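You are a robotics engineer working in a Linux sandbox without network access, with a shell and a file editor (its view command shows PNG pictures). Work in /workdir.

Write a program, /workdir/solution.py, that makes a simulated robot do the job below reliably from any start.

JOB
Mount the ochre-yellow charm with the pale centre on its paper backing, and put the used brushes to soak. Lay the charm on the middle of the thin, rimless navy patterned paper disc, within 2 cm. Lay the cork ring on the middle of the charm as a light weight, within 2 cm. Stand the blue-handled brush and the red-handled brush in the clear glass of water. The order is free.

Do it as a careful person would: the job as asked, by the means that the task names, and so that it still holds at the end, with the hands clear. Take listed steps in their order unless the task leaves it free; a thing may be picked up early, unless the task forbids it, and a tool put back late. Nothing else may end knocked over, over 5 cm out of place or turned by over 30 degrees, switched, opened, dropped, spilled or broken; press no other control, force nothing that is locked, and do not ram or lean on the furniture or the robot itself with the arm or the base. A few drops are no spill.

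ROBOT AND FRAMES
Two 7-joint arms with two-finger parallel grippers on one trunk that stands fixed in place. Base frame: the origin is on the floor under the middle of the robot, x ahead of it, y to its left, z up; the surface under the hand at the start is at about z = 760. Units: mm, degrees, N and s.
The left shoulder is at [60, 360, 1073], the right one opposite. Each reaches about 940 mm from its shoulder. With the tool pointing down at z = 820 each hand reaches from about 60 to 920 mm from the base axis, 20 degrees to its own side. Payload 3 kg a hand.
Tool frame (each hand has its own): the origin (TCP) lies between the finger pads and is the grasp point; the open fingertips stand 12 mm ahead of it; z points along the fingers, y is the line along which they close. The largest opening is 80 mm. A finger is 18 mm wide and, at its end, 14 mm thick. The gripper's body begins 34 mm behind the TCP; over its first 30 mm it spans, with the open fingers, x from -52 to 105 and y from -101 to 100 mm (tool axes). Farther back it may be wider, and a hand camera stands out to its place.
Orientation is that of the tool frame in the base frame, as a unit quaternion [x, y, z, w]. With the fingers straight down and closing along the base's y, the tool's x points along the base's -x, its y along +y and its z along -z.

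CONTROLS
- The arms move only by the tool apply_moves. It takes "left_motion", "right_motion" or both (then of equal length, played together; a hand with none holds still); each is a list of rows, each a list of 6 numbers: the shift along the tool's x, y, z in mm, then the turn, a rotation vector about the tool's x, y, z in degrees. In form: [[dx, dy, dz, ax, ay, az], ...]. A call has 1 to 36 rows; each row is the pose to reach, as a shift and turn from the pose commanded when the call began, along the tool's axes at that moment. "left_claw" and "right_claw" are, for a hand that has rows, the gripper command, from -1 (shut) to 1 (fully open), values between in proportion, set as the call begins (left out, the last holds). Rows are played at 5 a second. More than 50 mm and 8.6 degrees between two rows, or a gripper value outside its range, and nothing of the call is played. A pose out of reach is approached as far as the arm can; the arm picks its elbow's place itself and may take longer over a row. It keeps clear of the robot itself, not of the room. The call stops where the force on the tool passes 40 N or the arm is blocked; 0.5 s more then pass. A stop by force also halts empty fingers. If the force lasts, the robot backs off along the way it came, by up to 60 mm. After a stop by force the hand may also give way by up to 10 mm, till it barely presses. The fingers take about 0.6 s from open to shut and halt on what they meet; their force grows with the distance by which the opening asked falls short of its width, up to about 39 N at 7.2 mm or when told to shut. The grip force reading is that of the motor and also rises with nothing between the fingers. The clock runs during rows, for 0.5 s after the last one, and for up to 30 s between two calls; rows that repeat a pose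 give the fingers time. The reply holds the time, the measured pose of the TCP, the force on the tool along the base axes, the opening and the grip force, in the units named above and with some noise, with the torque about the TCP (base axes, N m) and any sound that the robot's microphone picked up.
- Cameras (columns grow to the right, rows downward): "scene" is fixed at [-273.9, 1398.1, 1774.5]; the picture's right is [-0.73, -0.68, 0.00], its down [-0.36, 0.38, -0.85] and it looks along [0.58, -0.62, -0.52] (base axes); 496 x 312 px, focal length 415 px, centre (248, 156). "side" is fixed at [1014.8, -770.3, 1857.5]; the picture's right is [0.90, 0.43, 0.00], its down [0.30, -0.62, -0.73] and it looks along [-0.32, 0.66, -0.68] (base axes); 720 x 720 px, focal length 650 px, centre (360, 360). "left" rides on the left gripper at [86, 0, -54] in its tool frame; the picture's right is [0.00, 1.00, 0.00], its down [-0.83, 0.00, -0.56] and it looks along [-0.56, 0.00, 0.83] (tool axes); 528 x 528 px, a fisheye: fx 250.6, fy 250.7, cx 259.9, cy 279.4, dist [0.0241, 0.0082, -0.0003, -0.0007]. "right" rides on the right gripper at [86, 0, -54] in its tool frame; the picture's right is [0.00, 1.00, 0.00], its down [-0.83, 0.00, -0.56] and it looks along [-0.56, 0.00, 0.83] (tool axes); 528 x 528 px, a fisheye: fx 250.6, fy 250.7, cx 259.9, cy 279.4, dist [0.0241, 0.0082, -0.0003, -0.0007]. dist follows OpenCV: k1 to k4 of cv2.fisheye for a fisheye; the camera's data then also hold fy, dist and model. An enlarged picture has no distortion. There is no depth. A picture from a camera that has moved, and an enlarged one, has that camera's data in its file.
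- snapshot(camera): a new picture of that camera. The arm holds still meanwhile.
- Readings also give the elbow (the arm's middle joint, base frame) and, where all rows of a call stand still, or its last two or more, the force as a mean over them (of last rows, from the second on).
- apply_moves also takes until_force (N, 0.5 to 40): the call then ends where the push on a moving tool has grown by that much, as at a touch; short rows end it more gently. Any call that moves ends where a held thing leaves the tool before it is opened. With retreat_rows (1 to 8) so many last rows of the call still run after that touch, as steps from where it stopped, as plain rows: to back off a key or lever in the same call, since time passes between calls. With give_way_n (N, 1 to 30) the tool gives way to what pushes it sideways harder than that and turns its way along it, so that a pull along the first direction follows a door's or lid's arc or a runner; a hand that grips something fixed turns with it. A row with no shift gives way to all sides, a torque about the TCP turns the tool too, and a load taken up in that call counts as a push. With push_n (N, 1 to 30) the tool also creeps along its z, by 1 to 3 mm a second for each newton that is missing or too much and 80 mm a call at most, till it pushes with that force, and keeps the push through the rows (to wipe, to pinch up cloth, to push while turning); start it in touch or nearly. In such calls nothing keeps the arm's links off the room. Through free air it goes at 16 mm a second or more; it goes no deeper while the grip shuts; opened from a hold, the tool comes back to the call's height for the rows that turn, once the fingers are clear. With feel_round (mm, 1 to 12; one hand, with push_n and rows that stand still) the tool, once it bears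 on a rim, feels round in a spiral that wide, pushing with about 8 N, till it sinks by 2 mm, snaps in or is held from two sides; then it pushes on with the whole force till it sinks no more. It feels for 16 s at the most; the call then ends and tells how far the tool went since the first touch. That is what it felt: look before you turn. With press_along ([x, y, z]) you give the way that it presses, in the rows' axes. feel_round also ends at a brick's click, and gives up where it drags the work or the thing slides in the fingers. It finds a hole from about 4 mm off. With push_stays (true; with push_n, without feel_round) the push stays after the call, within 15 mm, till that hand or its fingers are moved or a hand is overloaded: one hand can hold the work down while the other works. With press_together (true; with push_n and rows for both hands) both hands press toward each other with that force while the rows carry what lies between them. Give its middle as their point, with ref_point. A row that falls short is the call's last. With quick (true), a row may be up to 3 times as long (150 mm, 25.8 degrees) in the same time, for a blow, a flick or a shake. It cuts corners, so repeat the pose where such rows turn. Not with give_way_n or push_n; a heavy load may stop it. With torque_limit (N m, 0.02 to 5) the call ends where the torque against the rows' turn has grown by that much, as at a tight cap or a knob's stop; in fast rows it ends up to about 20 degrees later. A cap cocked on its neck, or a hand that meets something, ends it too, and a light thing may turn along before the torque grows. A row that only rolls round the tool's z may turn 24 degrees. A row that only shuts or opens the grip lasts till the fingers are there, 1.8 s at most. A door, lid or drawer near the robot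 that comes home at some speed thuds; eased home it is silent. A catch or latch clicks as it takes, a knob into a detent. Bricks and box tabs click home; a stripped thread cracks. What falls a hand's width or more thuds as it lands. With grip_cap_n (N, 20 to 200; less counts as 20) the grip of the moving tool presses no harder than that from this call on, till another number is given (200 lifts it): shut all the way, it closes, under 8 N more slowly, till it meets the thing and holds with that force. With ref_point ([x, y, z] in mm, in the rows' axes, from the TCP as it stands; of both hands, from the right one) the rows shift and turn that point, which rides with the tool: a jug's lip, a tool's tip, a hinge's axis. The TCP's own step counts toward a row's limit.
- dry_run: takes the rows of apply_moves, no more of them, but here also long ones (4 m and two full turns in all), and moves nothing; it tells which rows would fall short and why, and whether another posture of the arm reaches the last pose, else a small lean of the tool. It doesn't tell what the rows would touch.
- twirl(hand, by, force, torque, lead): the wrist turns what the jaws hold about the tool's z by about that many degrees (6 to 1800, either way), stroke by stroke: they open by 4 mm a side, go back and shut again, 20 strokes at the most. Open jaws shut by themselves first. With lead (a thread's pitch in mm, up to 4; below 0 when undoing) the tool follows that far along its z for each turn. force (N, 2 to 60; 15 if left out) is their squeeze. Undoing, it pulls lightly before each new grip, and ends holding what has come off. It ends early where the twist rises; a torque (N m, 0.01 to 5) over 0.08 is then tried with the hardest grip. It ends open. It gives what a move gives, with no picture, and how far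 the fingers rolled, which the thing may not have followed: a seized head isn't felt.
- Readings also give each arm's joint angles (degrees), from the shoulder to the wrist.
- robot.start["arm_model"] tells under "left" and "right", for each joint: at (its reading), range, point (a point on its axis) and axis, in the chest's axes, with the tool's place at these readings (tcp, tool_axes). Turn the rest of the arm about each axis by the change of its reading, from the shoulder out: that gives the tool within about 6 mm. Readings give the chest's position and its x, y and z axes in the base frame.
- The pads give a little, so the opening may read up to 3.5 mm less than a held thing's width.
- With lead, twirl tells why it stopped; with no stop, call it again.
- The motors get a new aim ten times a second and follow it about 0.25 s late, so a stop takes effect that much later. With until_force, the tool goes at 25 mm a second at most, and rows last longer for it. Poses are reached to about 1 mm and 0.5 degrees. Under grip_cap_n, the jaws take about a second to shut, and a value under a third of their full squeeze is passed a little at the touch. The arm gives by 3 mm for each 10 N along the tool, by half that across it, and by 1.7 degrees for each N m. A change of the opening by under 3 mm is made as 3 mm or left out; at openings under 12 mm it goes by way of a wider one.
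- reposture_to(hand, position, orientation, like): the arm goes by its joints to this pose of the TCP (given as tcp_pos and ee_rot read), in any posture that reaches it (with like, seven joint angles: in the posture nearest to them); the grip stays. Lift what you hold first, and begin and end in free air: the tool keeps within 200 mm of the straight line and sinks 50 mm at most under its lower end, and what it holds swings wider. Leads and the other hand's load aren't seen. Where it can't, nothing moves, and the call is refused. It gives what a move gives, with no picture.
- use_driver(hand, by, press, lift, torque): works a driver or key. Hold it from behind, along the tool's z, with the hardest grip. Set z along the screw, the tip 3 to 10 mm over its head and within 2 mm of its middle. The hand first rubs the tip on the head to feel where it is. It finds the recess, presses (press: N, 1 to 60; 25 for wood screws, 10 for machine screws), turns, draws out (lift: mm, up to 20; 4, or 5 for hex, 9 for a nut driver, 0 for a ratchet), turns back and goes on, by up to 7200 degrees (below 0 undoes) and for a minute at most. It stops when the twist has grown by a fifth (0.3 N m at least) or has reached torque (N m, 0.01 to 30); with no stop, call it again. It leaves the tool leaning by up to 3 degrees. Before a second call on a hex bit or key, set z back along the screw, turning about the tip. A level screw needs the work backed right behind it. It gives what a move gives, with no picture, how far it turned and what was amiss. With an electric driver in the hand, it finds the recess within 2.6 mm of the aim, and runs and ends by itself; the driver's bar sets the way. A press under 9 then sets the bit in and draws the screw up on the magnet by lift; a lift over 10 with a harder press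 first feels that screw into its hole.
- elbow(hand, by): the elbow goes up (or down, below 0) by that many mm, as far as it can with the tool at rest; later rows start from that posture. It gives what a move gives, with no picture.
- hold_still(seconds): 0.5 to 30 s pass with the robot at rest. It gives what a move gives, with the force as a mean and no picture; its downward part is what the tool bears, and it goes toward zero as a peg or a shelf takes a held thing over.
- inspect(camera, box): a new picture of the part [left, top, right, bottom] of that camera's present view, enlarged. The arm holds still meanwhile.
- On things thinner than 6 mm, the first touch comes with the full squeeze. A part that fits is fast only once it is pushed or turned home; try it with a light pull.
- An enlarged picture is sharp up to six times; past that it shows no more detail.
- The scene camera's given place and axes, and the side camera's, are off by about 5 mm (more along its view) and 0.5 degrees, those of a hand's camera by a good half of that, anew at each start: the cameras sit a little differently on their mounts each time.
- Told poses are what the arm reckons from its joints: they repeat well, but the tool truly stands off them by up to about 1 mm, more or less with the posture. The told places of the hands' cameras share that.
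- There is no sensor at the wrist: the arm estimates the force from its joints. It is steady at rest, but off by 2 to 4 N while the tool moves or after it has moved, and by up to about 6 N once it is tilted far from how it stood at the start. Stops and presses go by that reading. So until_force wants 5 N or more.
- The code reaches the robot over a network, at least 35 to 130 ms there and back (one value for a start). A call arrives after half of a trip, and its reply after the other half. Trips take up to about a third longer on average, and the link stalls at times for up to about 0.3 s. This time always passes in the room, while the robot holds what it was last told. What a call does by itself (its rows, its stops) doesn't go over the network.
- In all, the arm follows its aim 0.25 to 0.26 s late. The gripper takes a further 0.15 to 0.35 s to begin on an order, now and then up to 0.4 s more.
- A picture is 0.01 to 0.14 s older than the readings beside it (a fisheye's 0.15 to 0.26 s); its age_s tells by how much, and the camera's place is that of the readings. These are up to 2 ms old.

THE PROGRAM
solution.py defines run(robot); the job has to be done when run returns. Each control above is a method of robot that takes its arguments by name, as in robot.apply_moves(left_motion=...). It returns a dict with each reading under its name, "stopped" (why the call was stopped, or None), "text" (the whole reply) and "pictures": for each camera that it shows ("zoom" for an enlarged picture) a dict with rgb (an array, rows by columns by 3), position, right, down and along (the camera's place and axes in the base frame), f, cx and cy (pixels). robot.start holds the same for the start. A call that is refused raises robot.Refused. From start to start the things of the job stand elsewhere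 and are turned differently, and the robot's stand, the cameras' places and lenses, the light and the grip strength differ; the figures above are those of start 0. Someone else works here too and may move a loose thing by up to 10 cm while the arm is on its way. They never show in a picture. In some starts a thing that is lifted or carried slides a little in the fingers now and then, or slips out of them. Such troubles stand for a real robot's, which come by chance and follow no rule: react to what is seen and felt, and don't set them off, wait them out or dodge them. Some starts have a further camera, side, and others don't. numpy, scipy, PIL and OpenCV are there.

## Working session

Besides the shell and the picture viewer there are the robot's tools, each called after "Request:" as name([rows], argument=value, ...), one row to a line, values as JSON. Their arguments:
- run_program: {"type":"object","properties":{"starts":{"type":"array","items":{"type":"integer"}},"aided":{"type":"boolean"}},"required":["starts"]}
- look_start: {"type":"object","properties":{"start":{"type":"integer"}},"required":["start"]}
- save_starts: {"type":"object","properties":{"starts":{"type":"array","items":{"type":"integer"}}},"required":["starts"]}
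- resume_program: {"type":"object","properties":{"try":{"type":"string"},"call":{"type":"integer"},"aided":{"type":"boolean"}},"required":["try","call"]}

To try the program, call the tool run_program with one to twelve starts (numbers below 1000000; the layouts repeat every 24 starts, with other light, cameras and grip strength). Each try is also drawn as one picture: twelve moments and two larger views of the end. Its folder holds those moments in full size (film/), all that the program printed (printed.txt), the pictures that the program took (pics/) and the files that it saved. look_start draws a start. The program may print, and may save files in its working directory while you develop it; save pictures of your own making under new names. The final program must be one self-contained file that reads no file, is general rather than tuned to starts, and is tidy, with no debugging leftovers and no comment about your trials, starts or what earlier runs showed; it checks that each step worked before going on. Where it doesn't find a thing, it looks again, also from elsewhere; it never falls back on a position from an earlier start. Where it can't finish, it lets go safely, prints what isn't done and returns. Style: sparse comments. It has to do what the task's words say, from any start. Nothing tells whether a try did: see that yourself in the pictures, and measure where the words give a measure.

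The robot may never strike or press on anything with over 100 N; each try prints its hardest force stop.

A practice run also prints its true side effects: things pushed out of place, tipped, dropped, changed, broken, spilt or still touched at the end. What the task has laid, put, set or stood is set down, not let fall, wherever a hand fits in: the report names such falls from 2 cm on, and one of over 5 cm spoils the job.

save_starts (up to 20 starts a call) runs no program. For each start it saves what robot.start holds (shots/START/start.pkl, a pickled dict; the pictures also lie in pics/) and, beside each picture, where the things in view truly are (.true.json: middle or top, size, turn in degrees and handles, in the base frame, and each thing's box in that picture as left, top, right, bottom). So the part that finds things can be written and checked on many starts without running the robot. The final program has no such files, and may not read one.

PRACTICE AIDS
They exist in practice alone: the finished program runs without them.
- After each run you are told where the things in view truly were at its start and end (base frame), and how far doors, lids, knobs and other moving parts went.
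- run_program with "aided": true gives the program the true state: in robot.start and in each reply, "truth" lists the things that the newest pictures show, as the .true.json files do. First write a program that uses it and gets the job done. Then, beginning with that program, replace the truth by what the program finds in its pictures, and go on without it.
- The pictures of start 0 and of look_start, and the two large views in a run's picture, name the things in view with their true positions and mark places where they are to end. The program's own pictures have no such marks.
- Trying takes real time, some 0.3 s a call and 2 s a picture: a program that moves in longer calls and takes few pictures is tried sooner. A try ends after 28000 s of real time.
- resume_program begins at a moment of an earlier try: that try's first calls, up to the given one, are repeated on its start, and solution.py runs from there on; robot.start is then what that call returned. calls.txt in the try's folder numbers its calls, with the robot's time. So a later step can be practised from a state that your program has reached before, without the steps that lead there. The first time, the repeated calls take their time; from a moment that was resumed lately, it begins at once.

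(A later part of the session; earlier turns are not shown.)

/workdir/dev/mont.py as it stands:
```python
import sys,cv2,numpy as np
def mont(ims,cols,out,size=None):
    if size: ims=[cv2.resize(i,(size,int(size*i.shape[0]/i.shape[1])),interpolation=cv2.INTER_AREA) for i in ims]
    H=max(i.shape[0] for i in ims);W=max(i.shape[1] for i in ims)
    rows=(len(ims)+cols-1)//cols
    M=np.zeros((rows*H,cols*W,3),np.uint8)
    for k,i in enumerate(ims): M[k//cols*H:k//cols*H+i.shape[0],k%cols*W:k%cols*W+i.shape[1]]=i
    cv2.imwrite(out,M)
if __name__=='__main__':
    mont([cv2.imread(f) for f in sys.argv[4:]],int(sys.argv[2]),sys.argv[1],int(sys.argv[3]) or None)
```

View /workdir/dev/m.png

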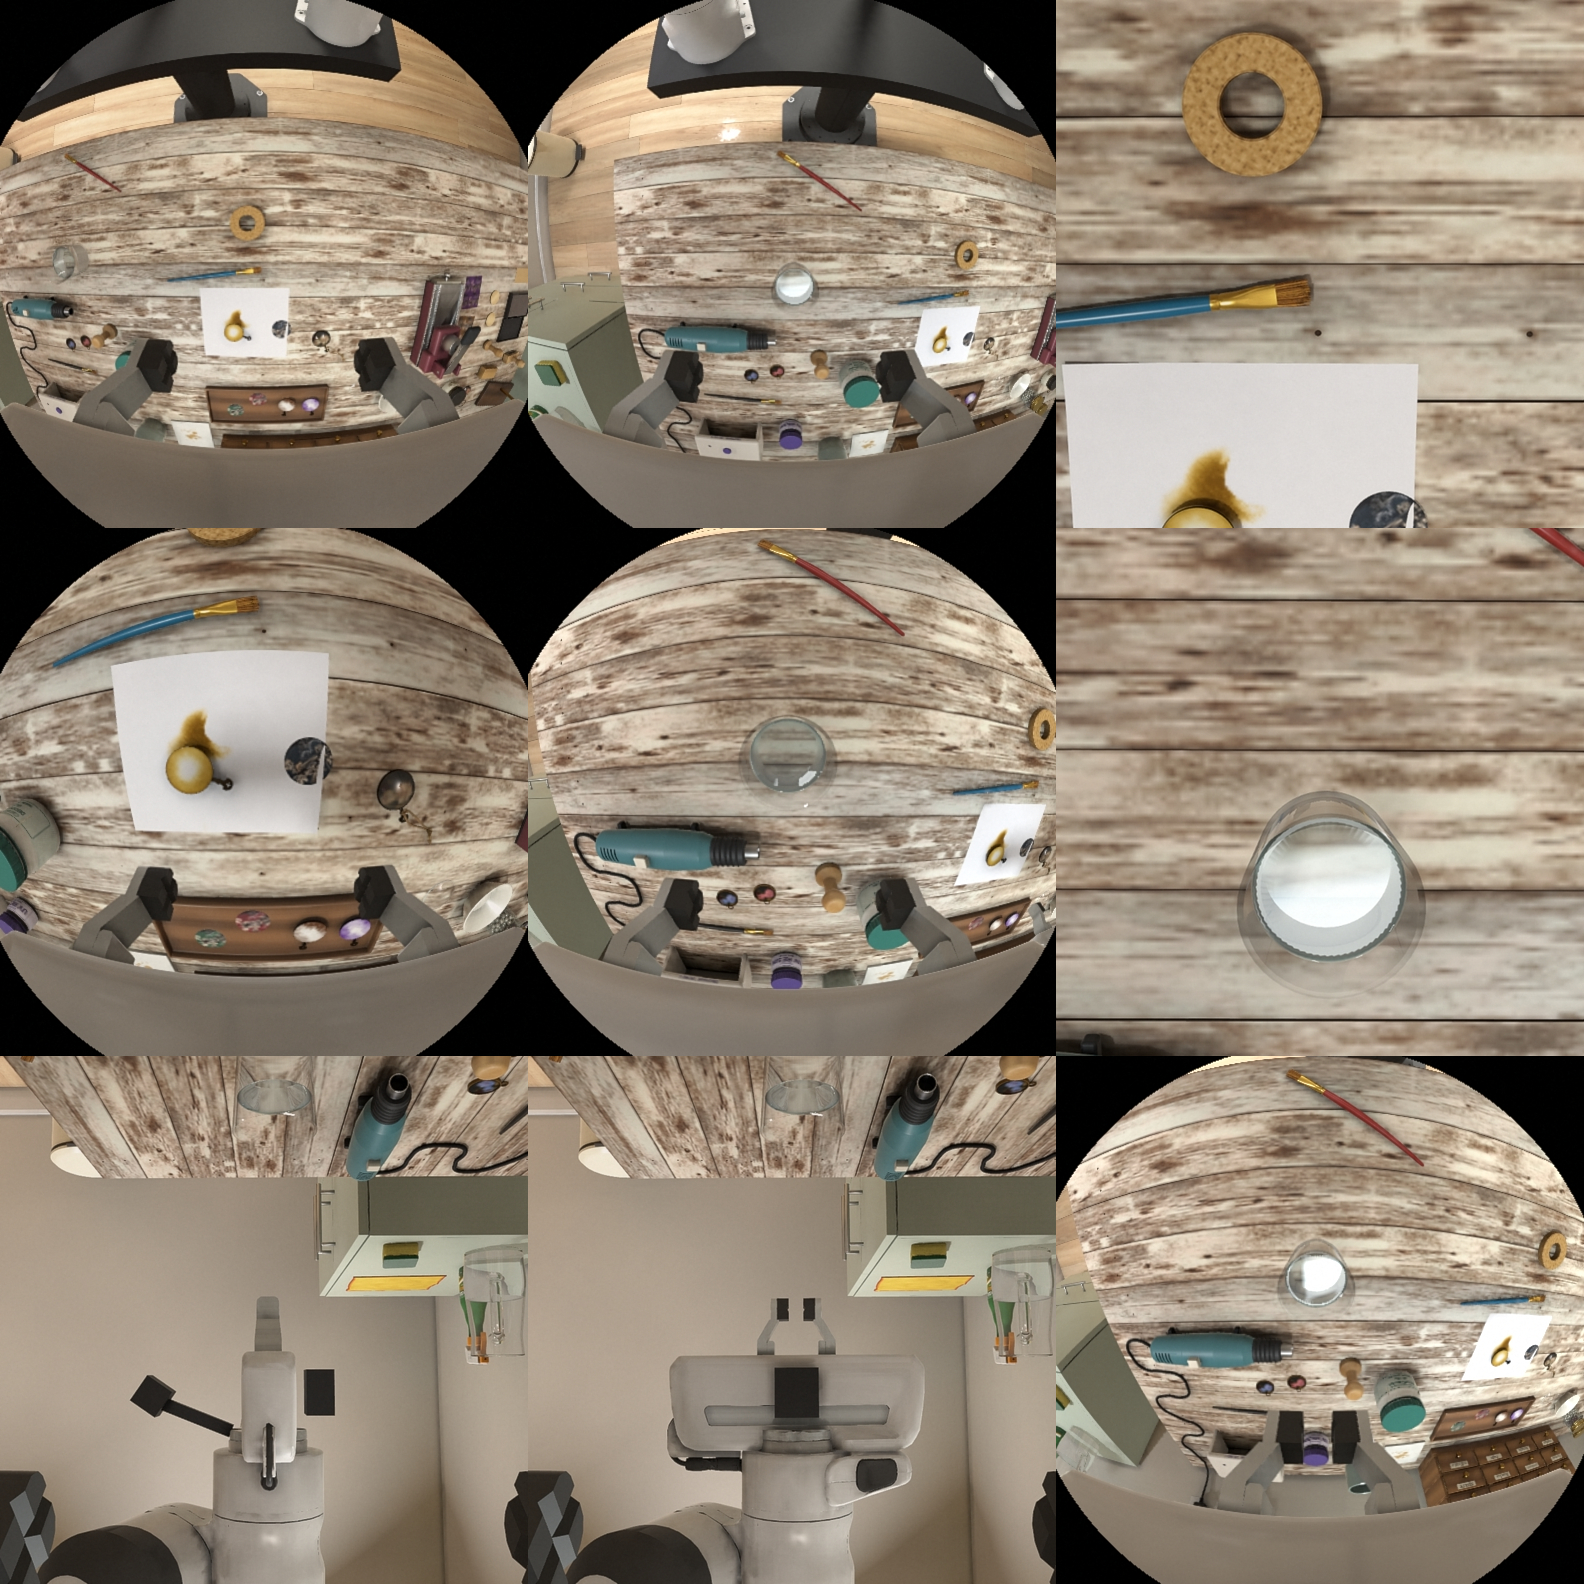

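```bash
cd /workdir; cat > dev/base.py <<'E'
import numpy as np
import cv2
from scipy.spatial.transform import Rotation

TABLE = 760.0
DOWN = np.diag([-1.0, 1.0, -1.0])


def unit(deg):
    return np.array([np.cos(np.radians(deg)), np.sin(np.radians(deg))])


def heading(v):
    return float(np.degrees(np.arctan2(v[1], v[0])))


def wrap(deg, about=0.0):
    return (deg - about + 180.0) % 360.0 - 180.0 + about


def axes(pose):
    (cy, sy), (ct, st) = unit(pose[3]), unit(pose[4])
    return np.array([[cy, -sy, 0], [sy, cy, 0], [0, 0, 1]]) @ DOWN @ np.array([[ct, 0, st], [0, 1, 0], [-st, 0, ct]])


class Hand:
    def __init__(self, robot, name):
        self.robot, self.name = robot, name
        self.side = 1 if name == "left" else -1
        self.shoulder = np.add(robot.start["chest position"], robot.start["arm_model"][name]["point"][0])
        self.pose = np.zeros(5)
        self.note(robot.start)

    def note(self, reply):
        self.reply = reply
        self.pos = np.array(reply[self.name + "_tcp_pos"], float)
        self.rot = Rotation.from_quat(reply[self.name + "_ee_rot"]).as_matrix()
        self.width = reply[self.name + "_grip_width"]
        self.force = np.array(reply[self.name + "_ft_force"], float)
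        yaw = wrap(heading(self.rot[:, 1]) - 90, self.pose[3])
        self.pose = np.r_[self.pos, yaw, heading([-self.rot[2, 2], self.rot[2, 0]])]

    def yaw_at(self, xy, yaw):
        return wrap(yaw, heading(xy[:2] - self.shoulder[:2]) - 45 * self.side)

    def row(self, pose):
        turn = Rotation.from_matrix(self.rot.T @ axes(pose)).as_rotvec(degrees=True)
        return [float(v) for v in np.r_[self.rot.T @ (pose[:3] - self.pos), turn]]

    def move(self, goal, step=36.0, opening=None, **options):
        goal = np.array(goal, float)
        start, way = self.pose, goal - self.pose
        span = max(np.linalg.norm(way[:3]) / step, np.hypot(*way[3:]) / 7.5)
        n = int(np.ceil(1.5 * span)) + 1
        s = np.arange(1, n + 1) / n
        poses = [start + way * k for k in s * s * (3 - 2 * s)] + [goal]
        if opening is not None:
            options[self.name + "_claw"] = opening / 40.0 - 1
        for part in np.array_split(poses, int(np.ceil(len(poses) / 22))):
            reply = self.robot.apply_moves(**{self.name + "_motion": [self.row(p) for p in part]}, **options)
            self.note(reply)
            if reply["stopped"]:
                break
        extra = [l for l in reply['text'].split('\n') if not l.startswith(('left', 'right', 'chest', 't:'))]
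        print(self.name, 'to', goal.round(1), 'err', (self.pose - goal).round(1), 'F', self.force, 'w', self.width, reply[self.name + '_joint angles'], reply['stopped'], extra)
        return reply["stopped"]

    def grip(self, opening, **options):
        options[self.name + "_claw"] = opening / 40.0 - 1
        self.note(self.robot.apply_moves(**{self.name + "_motion": [[0.0] * 6] * 4}, **options))
        print('grip', opening, self.width, self.reply[self.name + '_grasp_force'], self.force, self.reply['t'], self.reply['stopped'])
E
cat > dev/aid1.py <<'E'

np.set_printoptions(suppress=True, linewidth=200)
def run(robot):
    L, R = Hand(robot, 'left'), Hand(robot, 'right')
    T = {}
    def upd(r):
        for t in r['truth']: T[t['name']] = t
    def snap(h): upd(robot.snapshot(camera=h.name))
    def show(n): print('   ', n, {k: v for k, v in T[n].items() if k in ('centre', 'yaw', 'tilt', 'foot_top_z')})
    def zoom(cam, p, r):
        c = robot.start['pictures'][cam]; d = np.array(p) - c['position']; z = d @ c['along']
        u, v, k = c['cx'] + c['f'] * (d @ c['right']) / z, c['cy'] + c['f'] * (d @ c['down']) / z, c['f'] * r / z
        upd(robot.inspect(camera=cam, box=[int(u - k), int(v - k), int(u + k), int(v + k)]))
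    upd(robot.start)
    park = {L: [400, 420, 1100, 0, 20], R: [400, -420, 1100, 0, 20]}
    for h in (L, R):
        h.move([560, 200 * h.side, 1100, 0, 20]); snap(h)
        h.move(park[h])
    up = lambda p, d: p + [0, 0, d, 0, 0]
    def mid(n):
        t = T[n]; c = np.array(t['centre'][:2])
        return c - 8.5 * unit(t['yaw'] + 90) if 'charm' in n else c
    for n, goal, lift, op in (('ochre-inked charm', 'navy backing disc', 1, 56), ('cork ring', 'ochre-inked charm', 6, 80)):
        a, b = mid(n), mid(goal)
        far = lambda h: max(np.linalg.norm(a - h.shoulder[:2]), np.linalg.norm(b - h.shoulder[:2]))
        h = min((L, R), key=far)
        tilt = 0 if far(h) < 770 else 35
        yaw = heading(a - h.shoulder[:2]) + (180 if tilt else 0)
        if 'charm' in n:
            d = (T[n]['yaw'] + 90 - yaw + 90) % 180 - 90
            yaw += d - np.clip(d, -35, 35)
        z = TABLE + 1.2 + 12 * unit(tilt)[0] + 7 * unit(tilt)[1]
        g = np.r_[a, z, h.yaw_at(a, yaw), tilt]
        p = np.r_[b, z + lift, h.yaw_at(b, heading(b - h.shoulder[:2]) + (180 if tilt else 0)), tilt]
        h.move(up(g, 120), opening=op); snap(h); show(n)
        g[:2] = mid(n)
        h.move(up(g, 30)); snap(h); show(n)
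        h.move(up(g, 5), 10)
        h.move(up(g, -6), 1.0, until_force=5)
        h.note(robot.hold_still(seconds=0.5)); print(h.pos, h.force)
        h.move(up(g, 3), 10)
        h.move(g, 10)
        h.grip(0, grip_cap_n=25); h.grip(0); snap(h); show(n)
        h.move(up(g, 35), 15); snap(h); show(n)
        h.move(up(p, 35), 20); snap(h); show(n)
        h.move(up(p, 5), 10)
        h.move(up(p, -6), 1.0, until_force=5); snap(h); show(n)
        h.grip(op)
        h.move(up(p, 100), 20); snap(h); show(n); show(goal)
        zoom('side', [*b, 770], 80)
        h.move(up(p, 200)); h.move(park[h])
    h = R
    for k, n in enumerate(('flat glue brush', 'paint brush')):
        t = T[n]; tilt = 30
        d = unit(t['yaw']); a = np.array(t['centre'][:2]) - 35 * d
        z = TABLE + 1.2 + 12 * unit(tilt)[0] + 7 * unit(tilt)[1]
        g = np.r_[a, z, h.yaw_at(a, t['yaw'] + 180), tilt]
        h.move(up(g, 160), opening=30); snap(h); show(n)
        h.move(up(g, 30)); snap(h); show(n)
        h.move(up(g, 5), 10)
        h.move(up(g, -6), 1.0, until_force=5)
        h.note(robot.hold_still(seconds=0.5)); print(h.pos, h.force)
        h.move(up(g, 3), 10)
        h.move(g, 10)
        h.grip(0, grip_cap_n=200); h.grip(0); snap(h); show(n)
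        tip = h.rot.T @ (np.r_[a + 125 * d, TABLE + 4] - h.pos); tip[1] = 0
        h.move(up(g, 130), 20); snap(h); show(n)
        G = np.array(T['rinsing glass']['centre'][:2])
        yaw = heading(G - h.shoulder[:2]) + (-35, 35)[k]
        p = np.r_[0, 0, 0, yaw, tilt - 70]
        p[:3] = np.r_[G + unit(yaw + 90) * (-8, 8)[k], 769] - axes(p) @ tip
        h.move(up(p, 110), 25); snap(h); show(n)
        zoom('side', [*G, 900], 150)
        h.move(up(p, 10), 15)
        h.move(up(p, -8), 1.0, until_force=5); snap(h); show(n)
        zoom('side', [*G, 850], 120)
        h.grip(26); snap(h); show(n)
        q = h.pose.copy(); q[:3] -= 60 * h.rot[:, 2]
        h.move(q, 15); h.move(up(q, 100)); snap(h); show(n); show('rinsing glass')
        zoom('side', [*G, 850], 120)
    robot.hold_still(seconds=20)
    zoom('side', [*G, 850], 120); show('flat glue brush'); show('paint brush')
E
cat dev/base.py dev/aid1.py > solution.py
```

```text
(no output)
```

Request:
run_program(starts=[0], aided=true)

```text
start 0: the program ran to its end; ended at 195 s after 116 calls; force stops 0; side effects: none; picture: runs/004_start0/film.png
truly, at the start (base frame, mm): ochre-inked charm middle [721.0, 152.0, 764.0], turned -21.0 degrees; navy backing disc middle [713.0, 236.0, 761.0], turned -52.0 degrees; cork ring middle [512.0, 173.0, 766.0], turned -122.0 degrees; flat glue brush middle [605.0, 109.0, 764.0], turned 97.0 degrees; water glass top [566.0, -188.0, 766.0], turned 89.0 degrees; charm stand middle [995.0, 960.0, 849.0], turned 75.0 degrees; paint brush middle [391.0, -143.0, 764.0], turned -124.0 degrees; rinsing glass middle [566.0, -188.0, 803.0], turned 89.0 degrees; finished flower charm middle [743.0, 321.0, 764.0], turned -62.0 degrees; ink-stained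 scrap paper middle [703.0, 165.0, 760.0], its own corners [[630.0, 248.0, 760.0], [629.0, 82.0, 763.0], [775.0, 82.0, 760.0], [776.0, 247.0, 763.0]], 100% lying open; felt-faced presser middle [730.0, -135.0, 792.0], turned -90.0 degrees; heat tool switch middle [680.0, -355.0, 814.0], slid to 0.0 (shut 0.0, open 10.0); craft heat tool middle [680.0, -331.0, 786.0], turned -90.0 degrees; lid middle [775.0, -55.0, 830.0], turned -90.0 degrees; punch lever middle [723.0, 585.0, 870.0], turned to -18.0 degrees (shut -18.0, open 8.0); rose pendant middle [769.0, -220.0, 761.0], turned -82.0 degrees
truly, at the end (base frame, mm): ochre-inked charm middle [720.0, 239.0, 764.0], turned -70.0 degrees; navy backing disc middle [713.0, 236.0, 761.0], turned -50.0 degrees; cork ring middle [712.0, 236.0, 775.0], turned -110.0 degrees; flat glue brush middle [590.0, -195.0, 841.0], turned 173.0 degrees; water glass top [566.0, -188.0, 766.0], turned 89.0 degrees; charm stand middle [995.0, 960.0, 849.0], turned 75.0 degrees; paint brush middle [582.0, -165.0, 846.0], turned -132.0 degrees; rinsing glass middle [566.0, -188.0, 803.0], turned 89.0 degrees; heat tool switch middle [680.0, -355.0, 814.0], slid to 0.0 (shut 0.0, open 10.0); felt-faced presser middle [730.0, -135.0, 792.0], turned -90.0 degrees; craft heat tool middle [680.0, -331.0, 786.0], turned -90.0 degrees; lid middle [775.0, -55.0, 830.0], turned -90.0 degrees; rose pendant middle [769.0, -220.0, 761.0], turned -82.0 degrees; decoupage glue jar middle [775.0, -55.0, 796.0], turned -90.0 degrees; bluebell pendant middle [782.0, -275.0, 761.0], turned -82.0 degrees; resin brush middle [845.0, -300.0, 764.0], turned 86.0 degrees
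truly, parts that move: heat tool switch slides from 0 (shut) to 10 (open) mm: 0 at the start, 0 to 0 on the way, 0 at the end; punch lever turns from -18 (shut) to 8 (open) degrees: -18 at the start, -18 to -18 on the way, -18 at the end
.    30. ] err [-0.2  0.2  0.2 -0.2  0. ] F [-0.8 -1.1  2.5] w 30.0 [156.1, -55.5, -118.2, 124.1, -56.7, 77.5, 22.0] None []
grip 0 5.5 38.1 [-0.9 -0.9  1.8] 150.8 None
grip 0 5.5 39.3 [-0.6 -1.   1.7] 152.2 None
    paint brush {'centre': [390.0, -143.0, 764.0], 'yaw': -124.0, 'tilt': 1, 'foot_top_z': [759.0, 769.0]}
right to [ 410.6 -114.   905.1   56.    30. ] err [-0.3 -0.2 -0.4  0.3 -0.2] F [ 0.  -1.2  1. ] w 5.5 [144.7, -44.8, -100.7, 126.1, -44.7, 86.8, 16.7] None []
    paint brush {'centre': [391.0, -143.0, 894.0], 'yaw': -124.0, 'tilt': 1, 'foot_top_z': [889.0, 898.0]}
right to [ 578.5 -157.4 1000.4   53.8  -40. ] err [-0.   0.3  0.6  0.1  0.2] F [-0.6  1.9  0.6] w 5.1 [106.8, -62.1, -91.9, 136.7, -78.8, 29.4, 10.9] None []
    paint brush {'centre': [577.0, -159.0, 963.0], 'yaw': -126.0, 'tilt': 69, 'foot_top_z': [877.0, 1049.0]}
right to [ 578.5 -157.4  900.4   53.8  -40. ] err [ 0.4  0.2  0.3 -0.3  0.1] F [-2.9  1.8  0.5] w 5.1 [115.0, -64.5, -107.6, 133.3, -97.1, 21.6, 21.0] None []
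right to [ 578.5 -157.4  882.4   53.8  -40. ] err [ 0.2 -0.   7.5  0.1 -0.2] F [-1.8  1.   1.6] w 5.1 [115.7, -65.5, -109.2, 132.7, -99.4, 20.8, 21.5] stopped in row 5 (right hand): the force on the tool changed by as much as was asked; the commanded pose now lies on the row's line, as far along as the tool got ["stopped in row 5 (right hand): the force on the tool changed by as much as was asked; the commanded pose now lies on the row's line, as far along as the tool got"]
    paint brush {'centre': [578.0, -159.0, 851.0], 'yaw': -126.0, 'tilt': 70, 'foot_top_z': [766.0, 937.0]}
grip 26 26.1 0.0 [-1.7  2.   1.1] 169.6 None
    paint brush {'centre': [582.0, -165.0, 846.0], 'yaw': -132.0, 'tilt': 62, 'foot_top_z': [765.0, 928.0]}
right to [ 555.7 -188.6  935.7   53.9  -40.2] err [ 0.3  0.1 -0.5  0.1 -0.1] F [-1.6  1.9  0.2] w 26.1 [104.5, -61.6, -101.7, 140.6, -88.5, 21.4, 13.1] None []
right to [ 555.7 -188.6 1035.7   53.9  -40.2] err [-0.1 -0.   0.4 -0.1 -0.1] F [0.2 2.9 0.8] w 26.1 [96.4, -62.4, -84.1, 142.1, -70.8, 31.7, 4.6] None []
    paint brush {'centre': [582.0, -165.0, 846.0], 'yaw': -132.0, 'tilt': 62, 'foot_top_z': [765.0, 928.0]}
    rinsing glass {'centre': [566.0, -188.0, 803.0], 'yaw': 89.0, 'tilt': 0, 'foot_top_z': [760.0, 845.0]}
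    flat glue brush {'centre': [590.0, -195.0, 841.0], 'yaw': 173.0, 'tilt': 56, 'foot_top_z': [764.0, 918.0]}
    paint brush {'centre': [582.0, -165.0, 846.0], 'yaw': -132.0, 'tilt': 62, 'foot_top_z': [765.0, 928.0]}
```

```bash
cd /workdir; sed -e 's/stopped in row \([0-9]*\).*/STOP \1/' -e 's/None \[\]//' -e "s/'centre'://; s/'foot_top_z'://" runs/004_start0/printed.txt | tr -s ' ' | head -95; cd runs/004_start0/pics; ls *.png | tr '\n' ' '
```

```text
left to [ 560. 200. 1100. 0. 20.] err [-0.3 -0.7 0.1 0.1 -0.1] F [ 0.2 1.3 -0.5] w 80.0 [9.4, 7.0, 6.7, 103.0, 4.6, 89.2, 15.5] 
left to [ 400. 420. 1100. 0. 20.] err [ 0.2 0.9 -0.8 0.2 -0.2] F [0.5 0.6 0.3] w 80.0 [-1.8, -24.3, -5.9, 136.7, -4.8, 87.2, -5.5] 
right to [ 560. -200. 1100. 0. 20.] err [ 0.2 -0.2 0.1 0.2 -0.1] F [-0.3 -0.5 -0.3] w 80.0 [14.0, 6.9, 1.7, 103.0, 5.2, 89.3, 14.5] 
right to [ 400. -420. 1100. 0. 20.] err [-1.3 1.2 0.7 -0.1 -0.1] F [-0.5 -0.6 0.8] w 80.0 [2.7, -24.9, -9.6, 136.8, -6.0, 87.7, -3.9] 
left to [718. 144.1 893.2 34. 0. ] err [-2.3 -2.9 0.3 -0.3 0.6] F [0.7 1.8 0.2] w 56.2 [16.2, 36.5, 2.5, 92.5, -1.3, 51.4, 52.8] 
 ochre-inked charm { [721.0, 152.0, 764.0], 'yaw': -21.0, 'tilt': 0, [760.0, 768.0]}
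left to [718. 144.1 803.2 34. 0. ] err [ 1.1 0.8 -0.3 -0.3 -0. ] F [ 0.9 -0.4 0.7] w 56.2 [16.5, 45.6, 1.8, 91.5, -1.9, 42.9, 52.9] 
 ochre-inked charm { [721.0, 152.0, 764.0], 'yaw': -21.0, 'tilt': 0, [760.0, 768.0]}
left to [718. 144.1 778.2 34. 0. ] err [-0.1 -0.1 0.2 0.1 -0.4] F [0.9 1.7 0.9] w 56.2 [17.0, 48.2, 1.5, 91.0, -2.0, 40.7, 53.5] 
left to [718. 144.1 767.2 34. 0. ] err [ 0.3 -0.5 6.6 0.1 -0.4] F [1.7 0.1 1.1] w 56.2 [17.0, 48.8, 1.4, 90.7, -2.0, 40.3, 53.5] STOP 14
[717.5 144. 773.8] [2.7 1.8 0.5]
left to [718. 144.1 776.2 34. 0. ] err [ 0.1 -0.9 0.2 0.1 0.1] F [0.8 0.2 0.3] w 56.2 [16.7, 48.6, 1.7, 90.6, -1.7, 40.8, 53.2] 
left to [718. 144.1 773.2 34. 0. ] err [-0.1 0.6 0.7 0.1 -0.4] F [1. 0.4 3. ] w 56.2 [16.9, 48.8, 1.4, 90.9, -2.0, 40.2, 53.4] 
grip 0 36.7 22.8 [0.9 0.4 3.7] 28.3 None
grip 0 36.7 22.7 [0.9 0.3 3.7] 29.7 None
 ochre-inked charm { [721.0, 153.0, 764.0], 'yaw': -22.0, 'tilt': 0, [760.0, 768.0]}
left to [718. 144.1 808.2 34. 0. ] err [ 0. 0.3 -1.3 -0. -0.3] F [0.9 0.2 0.4] w 36.3 [16.9, 44.9, 1.4, 92.1, -1.8, 42.7, 53.3] 
 ochre-inked charm { [721.0, 152.0, 795.0], 'yaw': -25.0, 'tilt': 1, [791.0, 800.0]}
left to [713. 236. 809.2 -10.8 0. ] err [ 0. 0.1 -0.7 0.2 0.2] F [1.8 1.2 0.3] w 36.3 [2.1, 41.2, 9.4, 99.5, -9.2, 40.2, 5.8] 
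 ochre-inked charm { [720.0, 239.0, 797.0], 'yaw': -69.0, 'tilt': 1, [792.0, 802.0]}
left to [713. 236. 779.2 -10.8 0. ] err [-0.1 -0.1 0.6 -0.3 -0.1] F [ 1.1 0.6 -0.3] w 36.3 [2.8, 44.4, 8.6, 98.8, -10.1, 37.4, 6.1] 
left to [713. 236. 768.2 -10.8 0. ] err [-0.2 -0.3 7.8 -0.3 -0. ] F [1. 1.2 0.5] w 36.3 [2.7, 44.9, 8.7, 98.5, -10.0, 37.3, 5.9] STOP 11
 ochre-inked charm { [720.0, 239.0, 764.0], 'yaw': -70.0, 'tilt': 1, [760.0, 769.0]}
grip 56 56.6 0.1 [1. 1.1 0.3] 40.9 None
left to [713. 236. 874.2 -10.8 0. ] err [-0.1 0.2 -0.3 0.3 -0. ] F [ 0.6 0.8 -0.5] w 56.6 [1.6, 34.2, 10.2, 100.5, -7.8, 46.0, 5.0] 
 ochre-inked charm { [720.0, 239.0, 764.0], 'yaw': -70.0, 'tilt': 0, [760.0, 769.0]}
 navy backing disc { [713.0, 236.0, 761.0], 'yaw': -50.0, 'tilt': 0, [760.0, 761.0]}
left to [713. 236. 974.2 -10.8 0. ] err [ 0.1 0. 0.1 -0.3 0.1] F [1.1 0. 0.9] w 56.6 [1.1, 26.0, 11.2, 97.6, -6.0, 57.2, 3.5] 
left to [ 400. 420. 1100. 0. 20.] err [-0.6 -0.7 -1. 0.1 -0.1] F [ 1.9 -0.1 0.1] w 56.6 [-10.1, -24.3, 1.4, 136.9, -2.0, 87.1, -8.4] 
left to [512. 173. 893.2 -22.5 0. ] err [ 0.4 0.9 -0.6 0.3 0.2] F [1.3 0.3 0.9] w 80.0 [5.0, 7.8, 17.0, 139.3, -4.5, 33.6, 3.5] 
 cork ring { [512.0, 173.0, 766.0], 'yaw': -122.0, 'tilt': 0, [760.0, 772.0]}
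left to [512. 173. 803.2 -22.5 0. ] err [ 0. -0.2 -0.2 -0.2 -0.2] F [ 0.6 1.2 -0.1] w 80.0 [8.0, 21.2, 12.6, 138.5, -12.7, 21.1, 9.0] 
 cork ring { [512.0, 173.0, 766.0], 'yaw': -122.0, 'tilt': 0, [760.0, 772.0]}
left to [512. 173. 778.2 -22.5 0. ] err [ 0.1 -0.2 0.2 -0.2 -0.2] F [0.7 0.2 0.5] w 80.0 [9.5, 25.1, 10.7, 137.6, -14.6, 18.1, 10.4] 
left to [512. 173. 767.2 -22.5 0. ] err [0.4 0. 5.5 0.1 0.3] F [1.3 0. 1.5] w 80.0 [9.7, 26.1, 10.4, 137.0, -14.6, 18.1, 10.7] STOP 13
[512.4 173. 772.7] [ 1.4 -0.2 1.1]
left to [512. 173. 776.2 -22.5 0. ] err [-1.1 -0.1 -0.3 0.1 0.3] F [1.7 0.3 1.7] w 80.0 [9.5, 25.5, 10.7, 137.4, -14.3, 18.3, 10.5] 
left to [512. 173. 773.2 -22.5 0. ] err [ 0.3 -0.1 0.3 -0.3 -0.2] F [1.4 0.7 0.5] w 80.0 [9.9, 25.9, 10.3, 137.3, -15.0, 17.4, 10.6] 
grip 0 58.5 23.5 [1.5 0.6 0.5] 66.3 None
grip 0 58.5 22.6 [1.5 0.7 0.5] 67.7 None
 cork ring { [512.0, 173.0, 766.0], 'yaw': -122.0, 'tilt': 0, [760.0, 772.0]}
left to [512. 173. 808.2 -22.5 0. ] err [ 0. -0.4 -0.3 0.1 -0.4] F [-0.2 0.8 0.3] w 58.5 [7.9, 20.4, 12.8, 138.8, -12.2, 21.4, 8.9] 
 cork ring { [512.0, 173.0, 800.0], 'yaw': -121.0, 'tilt': 0, [794.0, 806.0]}
left to [712. 236.1 814.2 -10.8 0. ] err [ 0.5 1. -0.3 -0.1 0.3] F [ 1.1 -0.9 0.7] w 58.5 [3.1, 40.5, 8.3, 99.7, -8.2, 40.8, 4.8] 
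 cork ring { [712.0, 237.0, 806.0], 'yaw': -110.0, 'tilt': 1, [800.0, 813.0]}
left to [712. 236.1 784.2 -10.8 0. ] err [-0.2 -0.3 -0.1 -0.1 -0.3] F [ 1.5 0.5 -0.4] w 58.5 [3.7, 43.6, 7.6, 99.5, -8.9, 37.2, 5.4] 
left to [712. 236.1 773.2 -10.8 0. ] err [ 0.2 -0.2 9. -0.1 -0.3] F [1.7 1.2 0.8] w 58.5 [3.7, 43.9, 7.6, 99.3, -8.9, 37.1, 5.4] STOP 9
 cork ring { [712.0, 236.0, 775.0], 'yaw': -110.0, 'tilt': 0, [769.0, 781.0]}
grip 80 79.6 0.2 [1.8 1.2 0.4] 79.9 None
left to [712. 236.1 879.2 -10.8 0. ] err [-0.2 -0.8 -0.3 0.2 0.2] F [ 1.4 -0.3 0.1] w 79.6 [2.9, 33.5, 8.9, 100.5, -6.9, 46.7, 4.6] 
 cork ring { [712.0, 236.0, 775.0], 'yaw': -110.0, 'tilt': 0, [768.0, 781.0]}
 ochre-inked charm { [720.0, 239.0, 764.0], 'yaw': -70.0, 'tilt': 0, [760.0, 769.0]}
left to [712. 236.1 979.2 -10.8 0. ] err [-0. 0.5 0.2 0.2 0.2] F [2. 1.2 1.2] w 79.6 [2.3, 25.4, 9.8, 97.5, -5.1, 57.7, 3.3] 
left to [ 400. 420. 1100. 0. 20.] err [-0.2 0.6 -1.4 -0.2 -0.2] F [ 1.6 -0.4 0.4] w 79.6 [-8.8, -24.2, 0.3, 137.0, -2.7, 86.8, -8.2] 
right to [609.3 74.3 935.1 -83. 30. ] err [-0.3 0. 1.4 -0. 0.4] F [-0.3 -0.2 1.4] w 30.0 [25.7, 30.1, 10.0, 101.6, 35.6, 39.6, 90.5] 
 flat glue brush { [605.0, 109.0, 764.0], 'yaw': 97.0, 'tilt': 0, [759.0, 769.0]}
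right to [609.3 74.3 805.1 -83. 30. ] err [ 0.3 0. 0. 0.2 -0.1] F [-1. 1.5 1.7] w 30.0 [25.0, 44.6, 12.1, 98.4, 39.0, 29.9, 82.6] 
 flat glue brush { [605.0, 109.0, 764.0], 'yaw': 97.0, 'tilt': 0, [759.0, 769.0]}
right to [609.3 74.3 780.1 -83. 30. ] err [ 0.5 0. 0.3 0.2 -0.1] F [-1.4 0.6 1.6] w 30.0 [24.8, 47.8, 12.5, 97.0, 39.5, 28.3, 81.2] 
right to [609.3 74.3 769.1 -83. 30. ] err [-0.2 -0.8 5.8 -0.1 0.1] F [-1.5 0. 2.4] w 30.0 [24.5, 48.4, 12.9, 97.1, 40.1, 27.4, 80.4] STOP 12
[609.2 73.6 774.9] [-1.3 0.3 2.1]
right to [609.3 74.3 778.1 -83. 30. ] err [-0.7 1.3 -0.4 -0.1 -0.2] F [-1. 0.2 0.9] w 30.0 [25.1, 48.1, 12.5, 96.9, 39.6, 28.0, 81.4] 
right to [609.3 74.3 775.1 -83. 30. ] err [ 1. -1. 0.3 -0.1 0.1] F [-0.9 0.5 -0.1] w 30.0 [24.5, 48.4, 12.9, 97.0, 40.0, 27.5, 80.5] 
grip 0 5.1 39.0 [-0.8 0.5 0.1] 107.2 None
grip 0 5.1 39.5 [-1. 0.4 0.2] 108.5 None
 flat glue brush { [606.0, 109.0, 764.0], 'yaw': 97.0, 'tilt': 1, [759.0, 769.0]}
right to [609.3 74.3 905.1 -83. 30. ] err [0.6 0.4 0.1 0.2 0.2] F [-0.5 1.3 0.6] w 5.1 [25.7, 33.4, 10.1, 101.0, 36.3, 37.8, 88.9] 
 flat glue brush { [605.0, 110.0, 894.0], 'yaw': 97.0, 'tilt': 2, [889.0, 899.0]}
right to [ 594.5 -204.6 1001.4 -16.2 -40. ] err [-0.8 0.1 0.3 -0.1 -0.1] F [-1.5 4.1 1.2] w 5.1 [31.1, -0.6, -15.5, 137.7, -70.6, 21.2, 94.8] 
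 flat glue brush { [593.0, -204.0, 964.0], 'yaw': 163.0, 'tilt': 70, [878.0, 1050.0]}
right to [ 594.5 -204.6 901.4 -16.2 -40. ] err [-0.3 -0.4 -0.1 0.2 0.2] F [-1.4 2.9 0.9] w 5.1 [82.2, 33.0, -70.3, 138.4, -57.2, -7.2, 99.3] 
right to [ 594.5 -204.6 883.4 -16.2 -40. ] err [0.3 0. 5.6 0.2 0.1] F [-2.5 3. 0.9] w 5.1 [81.7, 36.9, -69.8, 138.1, -55.8, -10.4, 100.5] STOP 6
 flat glue brush { [593.0, -204.0, 851.0], 'yaw': 164.0, 'tilt': 69, [766.0, 937.0]}
grip 26 26.1 0.0 [-1.7 2.3 0.9] 128.5 None
 flat glue brush { [590.0, -192.0, 841.0], 'yaw': 170.0, 'tilt': 56, [764.0, 918.0]}
right to [ 558.5 -194.8 935. -16. -39.9] err [-0.3 0.7 -0.5 0. 0. ] F [-0.4 2.3 0.7] w 26.1 [99.8, 26.2, -84.0, 145.4, -54.1, -2.0, 94.8] 
right to [ 558.5 -194.8 1035. -16. -39.9] err [-0.2 -0.3 0.1 0. 0. ] F [-2.1 2.1 2.1] w 26.1 [143.5, 17.6, -125.4, 146.4, -38.4, 13.9, 72.2] 
 flat glue brush { [590.0, -192.0, 841.0], 'yaw': 170.0, 'tilt': 56, [764.0, 918.0]}
 rinsing glass { [566.0, -188.0, 803.0], 'yaw': 89.0, 'tilt': 0, [760.0, 845.0]}
right to [ 410.6 -114. 935.1 56. 30. ] err [-0.1 -0. -0.2 -0.2 0.2] F [-1.4 -1.9 1.3] w 30.0 [149.4, -23.3, -107.9, 127.0, -27.4, 79.5, 3.5] 
 paint brush { [391.0, -143.0, 764.0], 'yaw': -124.0, 'tilt': 0, [759.0, 769.0]}
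right to [ 410.6 -114. 805.1 56. 30. ] err [ 0.2 0.1 -0.3 -0.2 0. ] F [-0.9 0.5 1.8] w 30.0 [155.5, -49.5, -116.7, 125.4, -51.3, 76.9, 19.3] 
 paint brush { [391.0, -143.0, 764.0], 'yaw': -124.0, 'tilt': 0, [759.0, 769.0]}
right to [ 410.6 -114. 780.1 56. 30. ] err [ 0.3 0.1 0. 0.3 -0. ] F [-0.6 -0.2 2.1] w 30.0 [155.7, -55.0, -117.6, 124.3, -56.4, 77.9, 21.5] 
right to [ 410.6 -114. 769.1 56. 30. ] err [ 0.3 -0.1 5.7 0.3 -0. ] F [-0.7 -0.4 2.5] w 30.0 [156.1, -55.4, -118.2, 124.1, -56.9, 77.6, 21.7] STOP 12
[ 410.9 -114.1 774.8] [-0.8 -0.3 2.2]
right to [ 410.6 -114. 778.1 56. 30. ] err [-0.1 0.5 0.5 -0.2 0. ] F [ 0.1 -0.7 1.4] w 30.0 [155.8, -55.1, -117.7, 124.2, -56.4, 77.7, 21.9] 
right to [ 410.6 -114. 775.1 56. 30. ] err [-0.2 0.2 0.2 -0.2 0. ] F [-0.8 -1.1 2.5] w 30.0 [156.1, -55.5, -118.2, 124.1, -56.7, 77.5, 22.0] 
grip 0 5.5 38.1 [-0.9 -0.9 1.8] 150.8 None
grip 0 5.5 39.3 [-0.6 -1. 1.7] 152.2 None
 paint brush { [390.0, -143.0, 764.0], 'yaw': -124.0, 'tilt': 1, [759.0, 769.0]}
right to [ 410.6 -114. 905.1 56. 30. ] err [-0.3 -0.2 -0.4 0.3 -0.2] F [ 0. -1.2 1. ] w 5.5 [144.7, -44.8, -100.7, 126.1, -44.7, 86.8, 16.7] 
 paint brush { [391.0, -143.0, 894.0], 'yaw': -124.0, 'tilt': 1, [889.0, 898.0]}
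right to [ 578.5 -157.4 1000.4 53.8 -40. ] err [-0. 0.3 0.6 0.1 0.2] F [-0.6 1.9 0.6] w 5.1 [106.8, -62.1, -91.9, 136.7, -78.8, 29.4, 10.9] 
 paint brush { [577.0, -159.0, 963.0], 'yaw': -126.0, 'tilt': 69, [877.0, 1049.0]}
000_left.png 000_right.png 000_scene.png 000_side.png 002_left.png 006_right.png 010_left.png 013_left.png 023_left.png 025_left.png 028_left.png 031_left.png 035_left.png 036_zoom.png 041_left.png 044_left.png 054_left.png 056_left.png 059_left.png 062_left.png 066_left.png 067_zoom.png 074_right.png 076_right.png 086_right.png 088_right.png 091_right.png 092_zoom.png 097_right.png 098_zoom.png 100_right.png 104_right.png 105_zoom.png 108_right.png 111_right.png 120_right.png 122_right.png 125_right.png 126_zoom.png 131_right.png 132_zoom.png 134_right.png 137_right.png 138_zoom.png 141_zoom.png 
```

View /workdir/runs/004_start0/film.png

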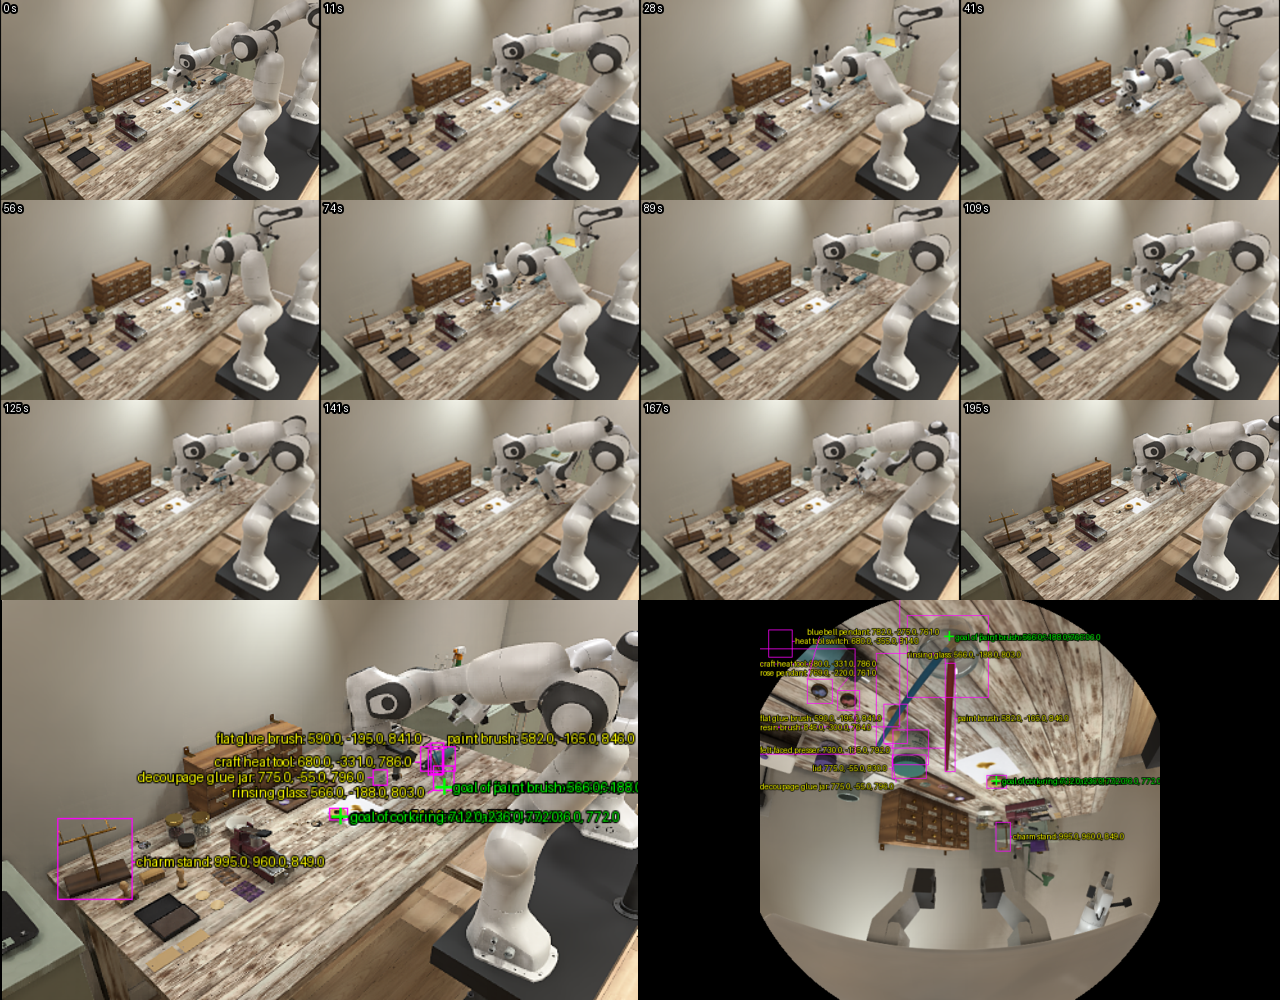

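```bash
cd /workdir/runs/004_start0/pics; python3 /workdir/dev/mont.py /workdir/dev/m.png 4 440 013_left.png 025_left.png 035_left.png 056_left.png 066_left.png 088_right.png 091_right.png 125_right.png 092_zoom.png 132_zoom.png 141_zoom.png 067_zoom.png
```

```text
(no output)
```

View /workdir/dev/m.png

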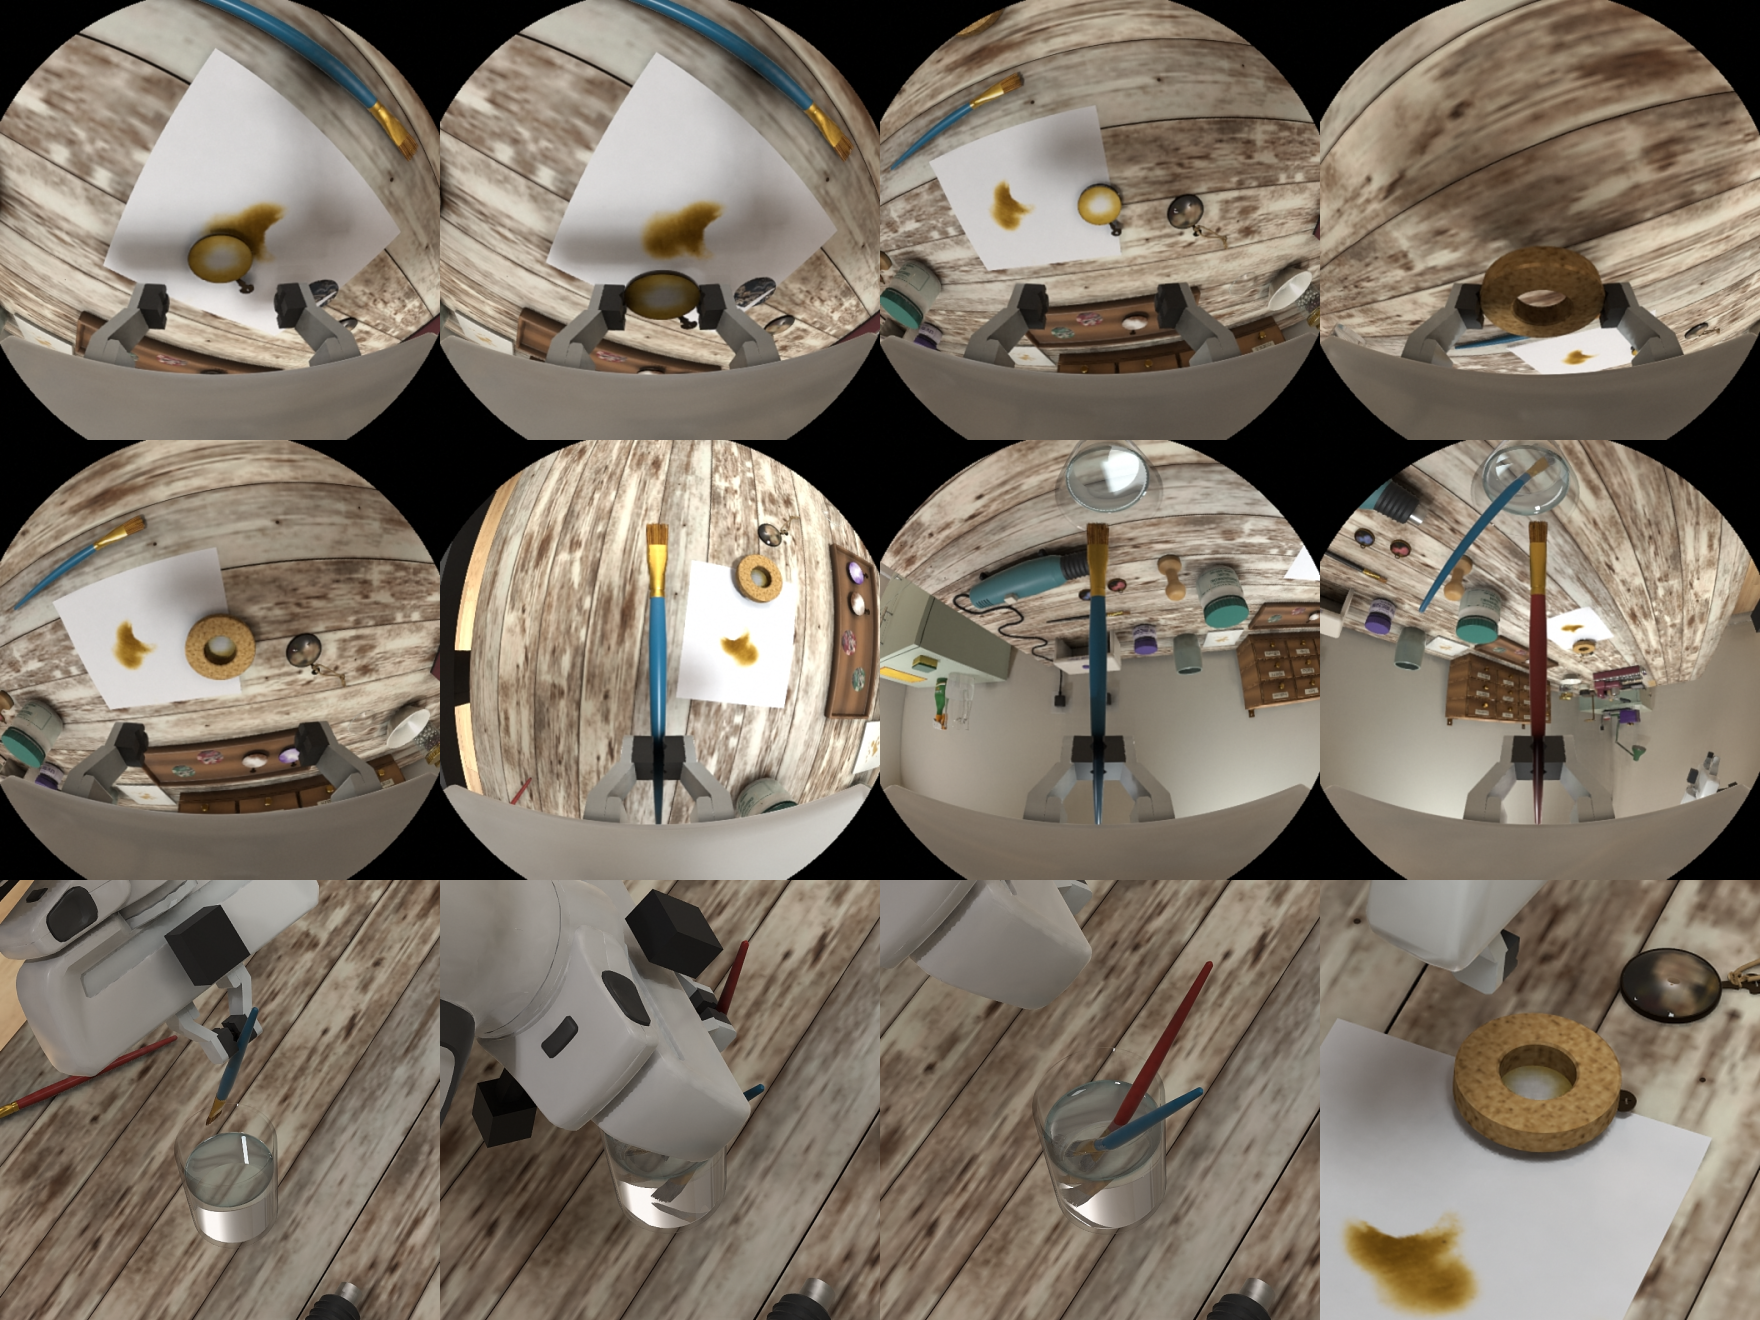

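```bash
cd /workdir; cat > dev/collect.py <<'E'

import pickle
def run(robot):
    L, R = Hand(robot, 'left'), Hand(robot, 'right')
    T = {}; D = []
    def upd(r):
        for t in r['truth']: T[t['name']] = t
    def snap(h, tag):
        r = robot.snapshot(camera=h.name); upd(r)
        D.append(dict(tag=tag, hand=h.name, pose=h.pose.copy(), width=h.width, pic=r['pictures'][h.name], truth=dict(T)))
    upd(robot.start)
    for x, y in ((500, 0), (590, 0), (590, -260), (500, -260)):
        for h in ((L, R) if y == 0 else (R, L)):
            h.move([x, y + (380 if h is L else -100), 1080, 0, 20])
        for h in (L, R): snap(h, 'survey')
    park = {L: [400, 480, 1100, 0, 20], R: [400, -480, 1100, 0, 20]}
    rng = np.random.default_rng(int(robot.start['left_tcp_pos'][0] * 10))
    def over(h, n, height, off, tilt):
        c = np.array(T[n]['centre'][:2]) if n != 'both' else (np.array(T['ochre-inked charm']['centre'][:2]) + T['navy backing disc']['centre'][:2]) / 2
        az = heading(c - h.shoulder[:2]); r = np.linalg.norm(c - h.shoulder[:2])
        p = h.shoulder[:2] + unit(az) * np.clip(r + off[0], 380, 740) + unit(az + 90) * off[1]
        h.move([*p, TABLE + height, az + rng.uniform(-50, 50), tilt if r < 620 else 0]); snap(h, n)
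    R.move(park[R])
    over(L, 'cork ring', 130, (40, 0), 20)
    over(L, 'both', 130, (20, 0), 0)
    L.move(park[L])
    over(R, 'flat glue brush', 150, (40, 0), 20)
    over(R, 'paint brush', 150, (40, 0), 20)
    over(R, 'rinsing glass', 150, (40, 60), 20)
    over(R, 'rinsing glass', 150, (0, -60), 20)
    pickle.dump(D, open('data.pkl', 'wb'))
E
sed -e '/print(/d' dev/base.py | cat - dev/collect.py > solution.py
```

```text
(no output)
```

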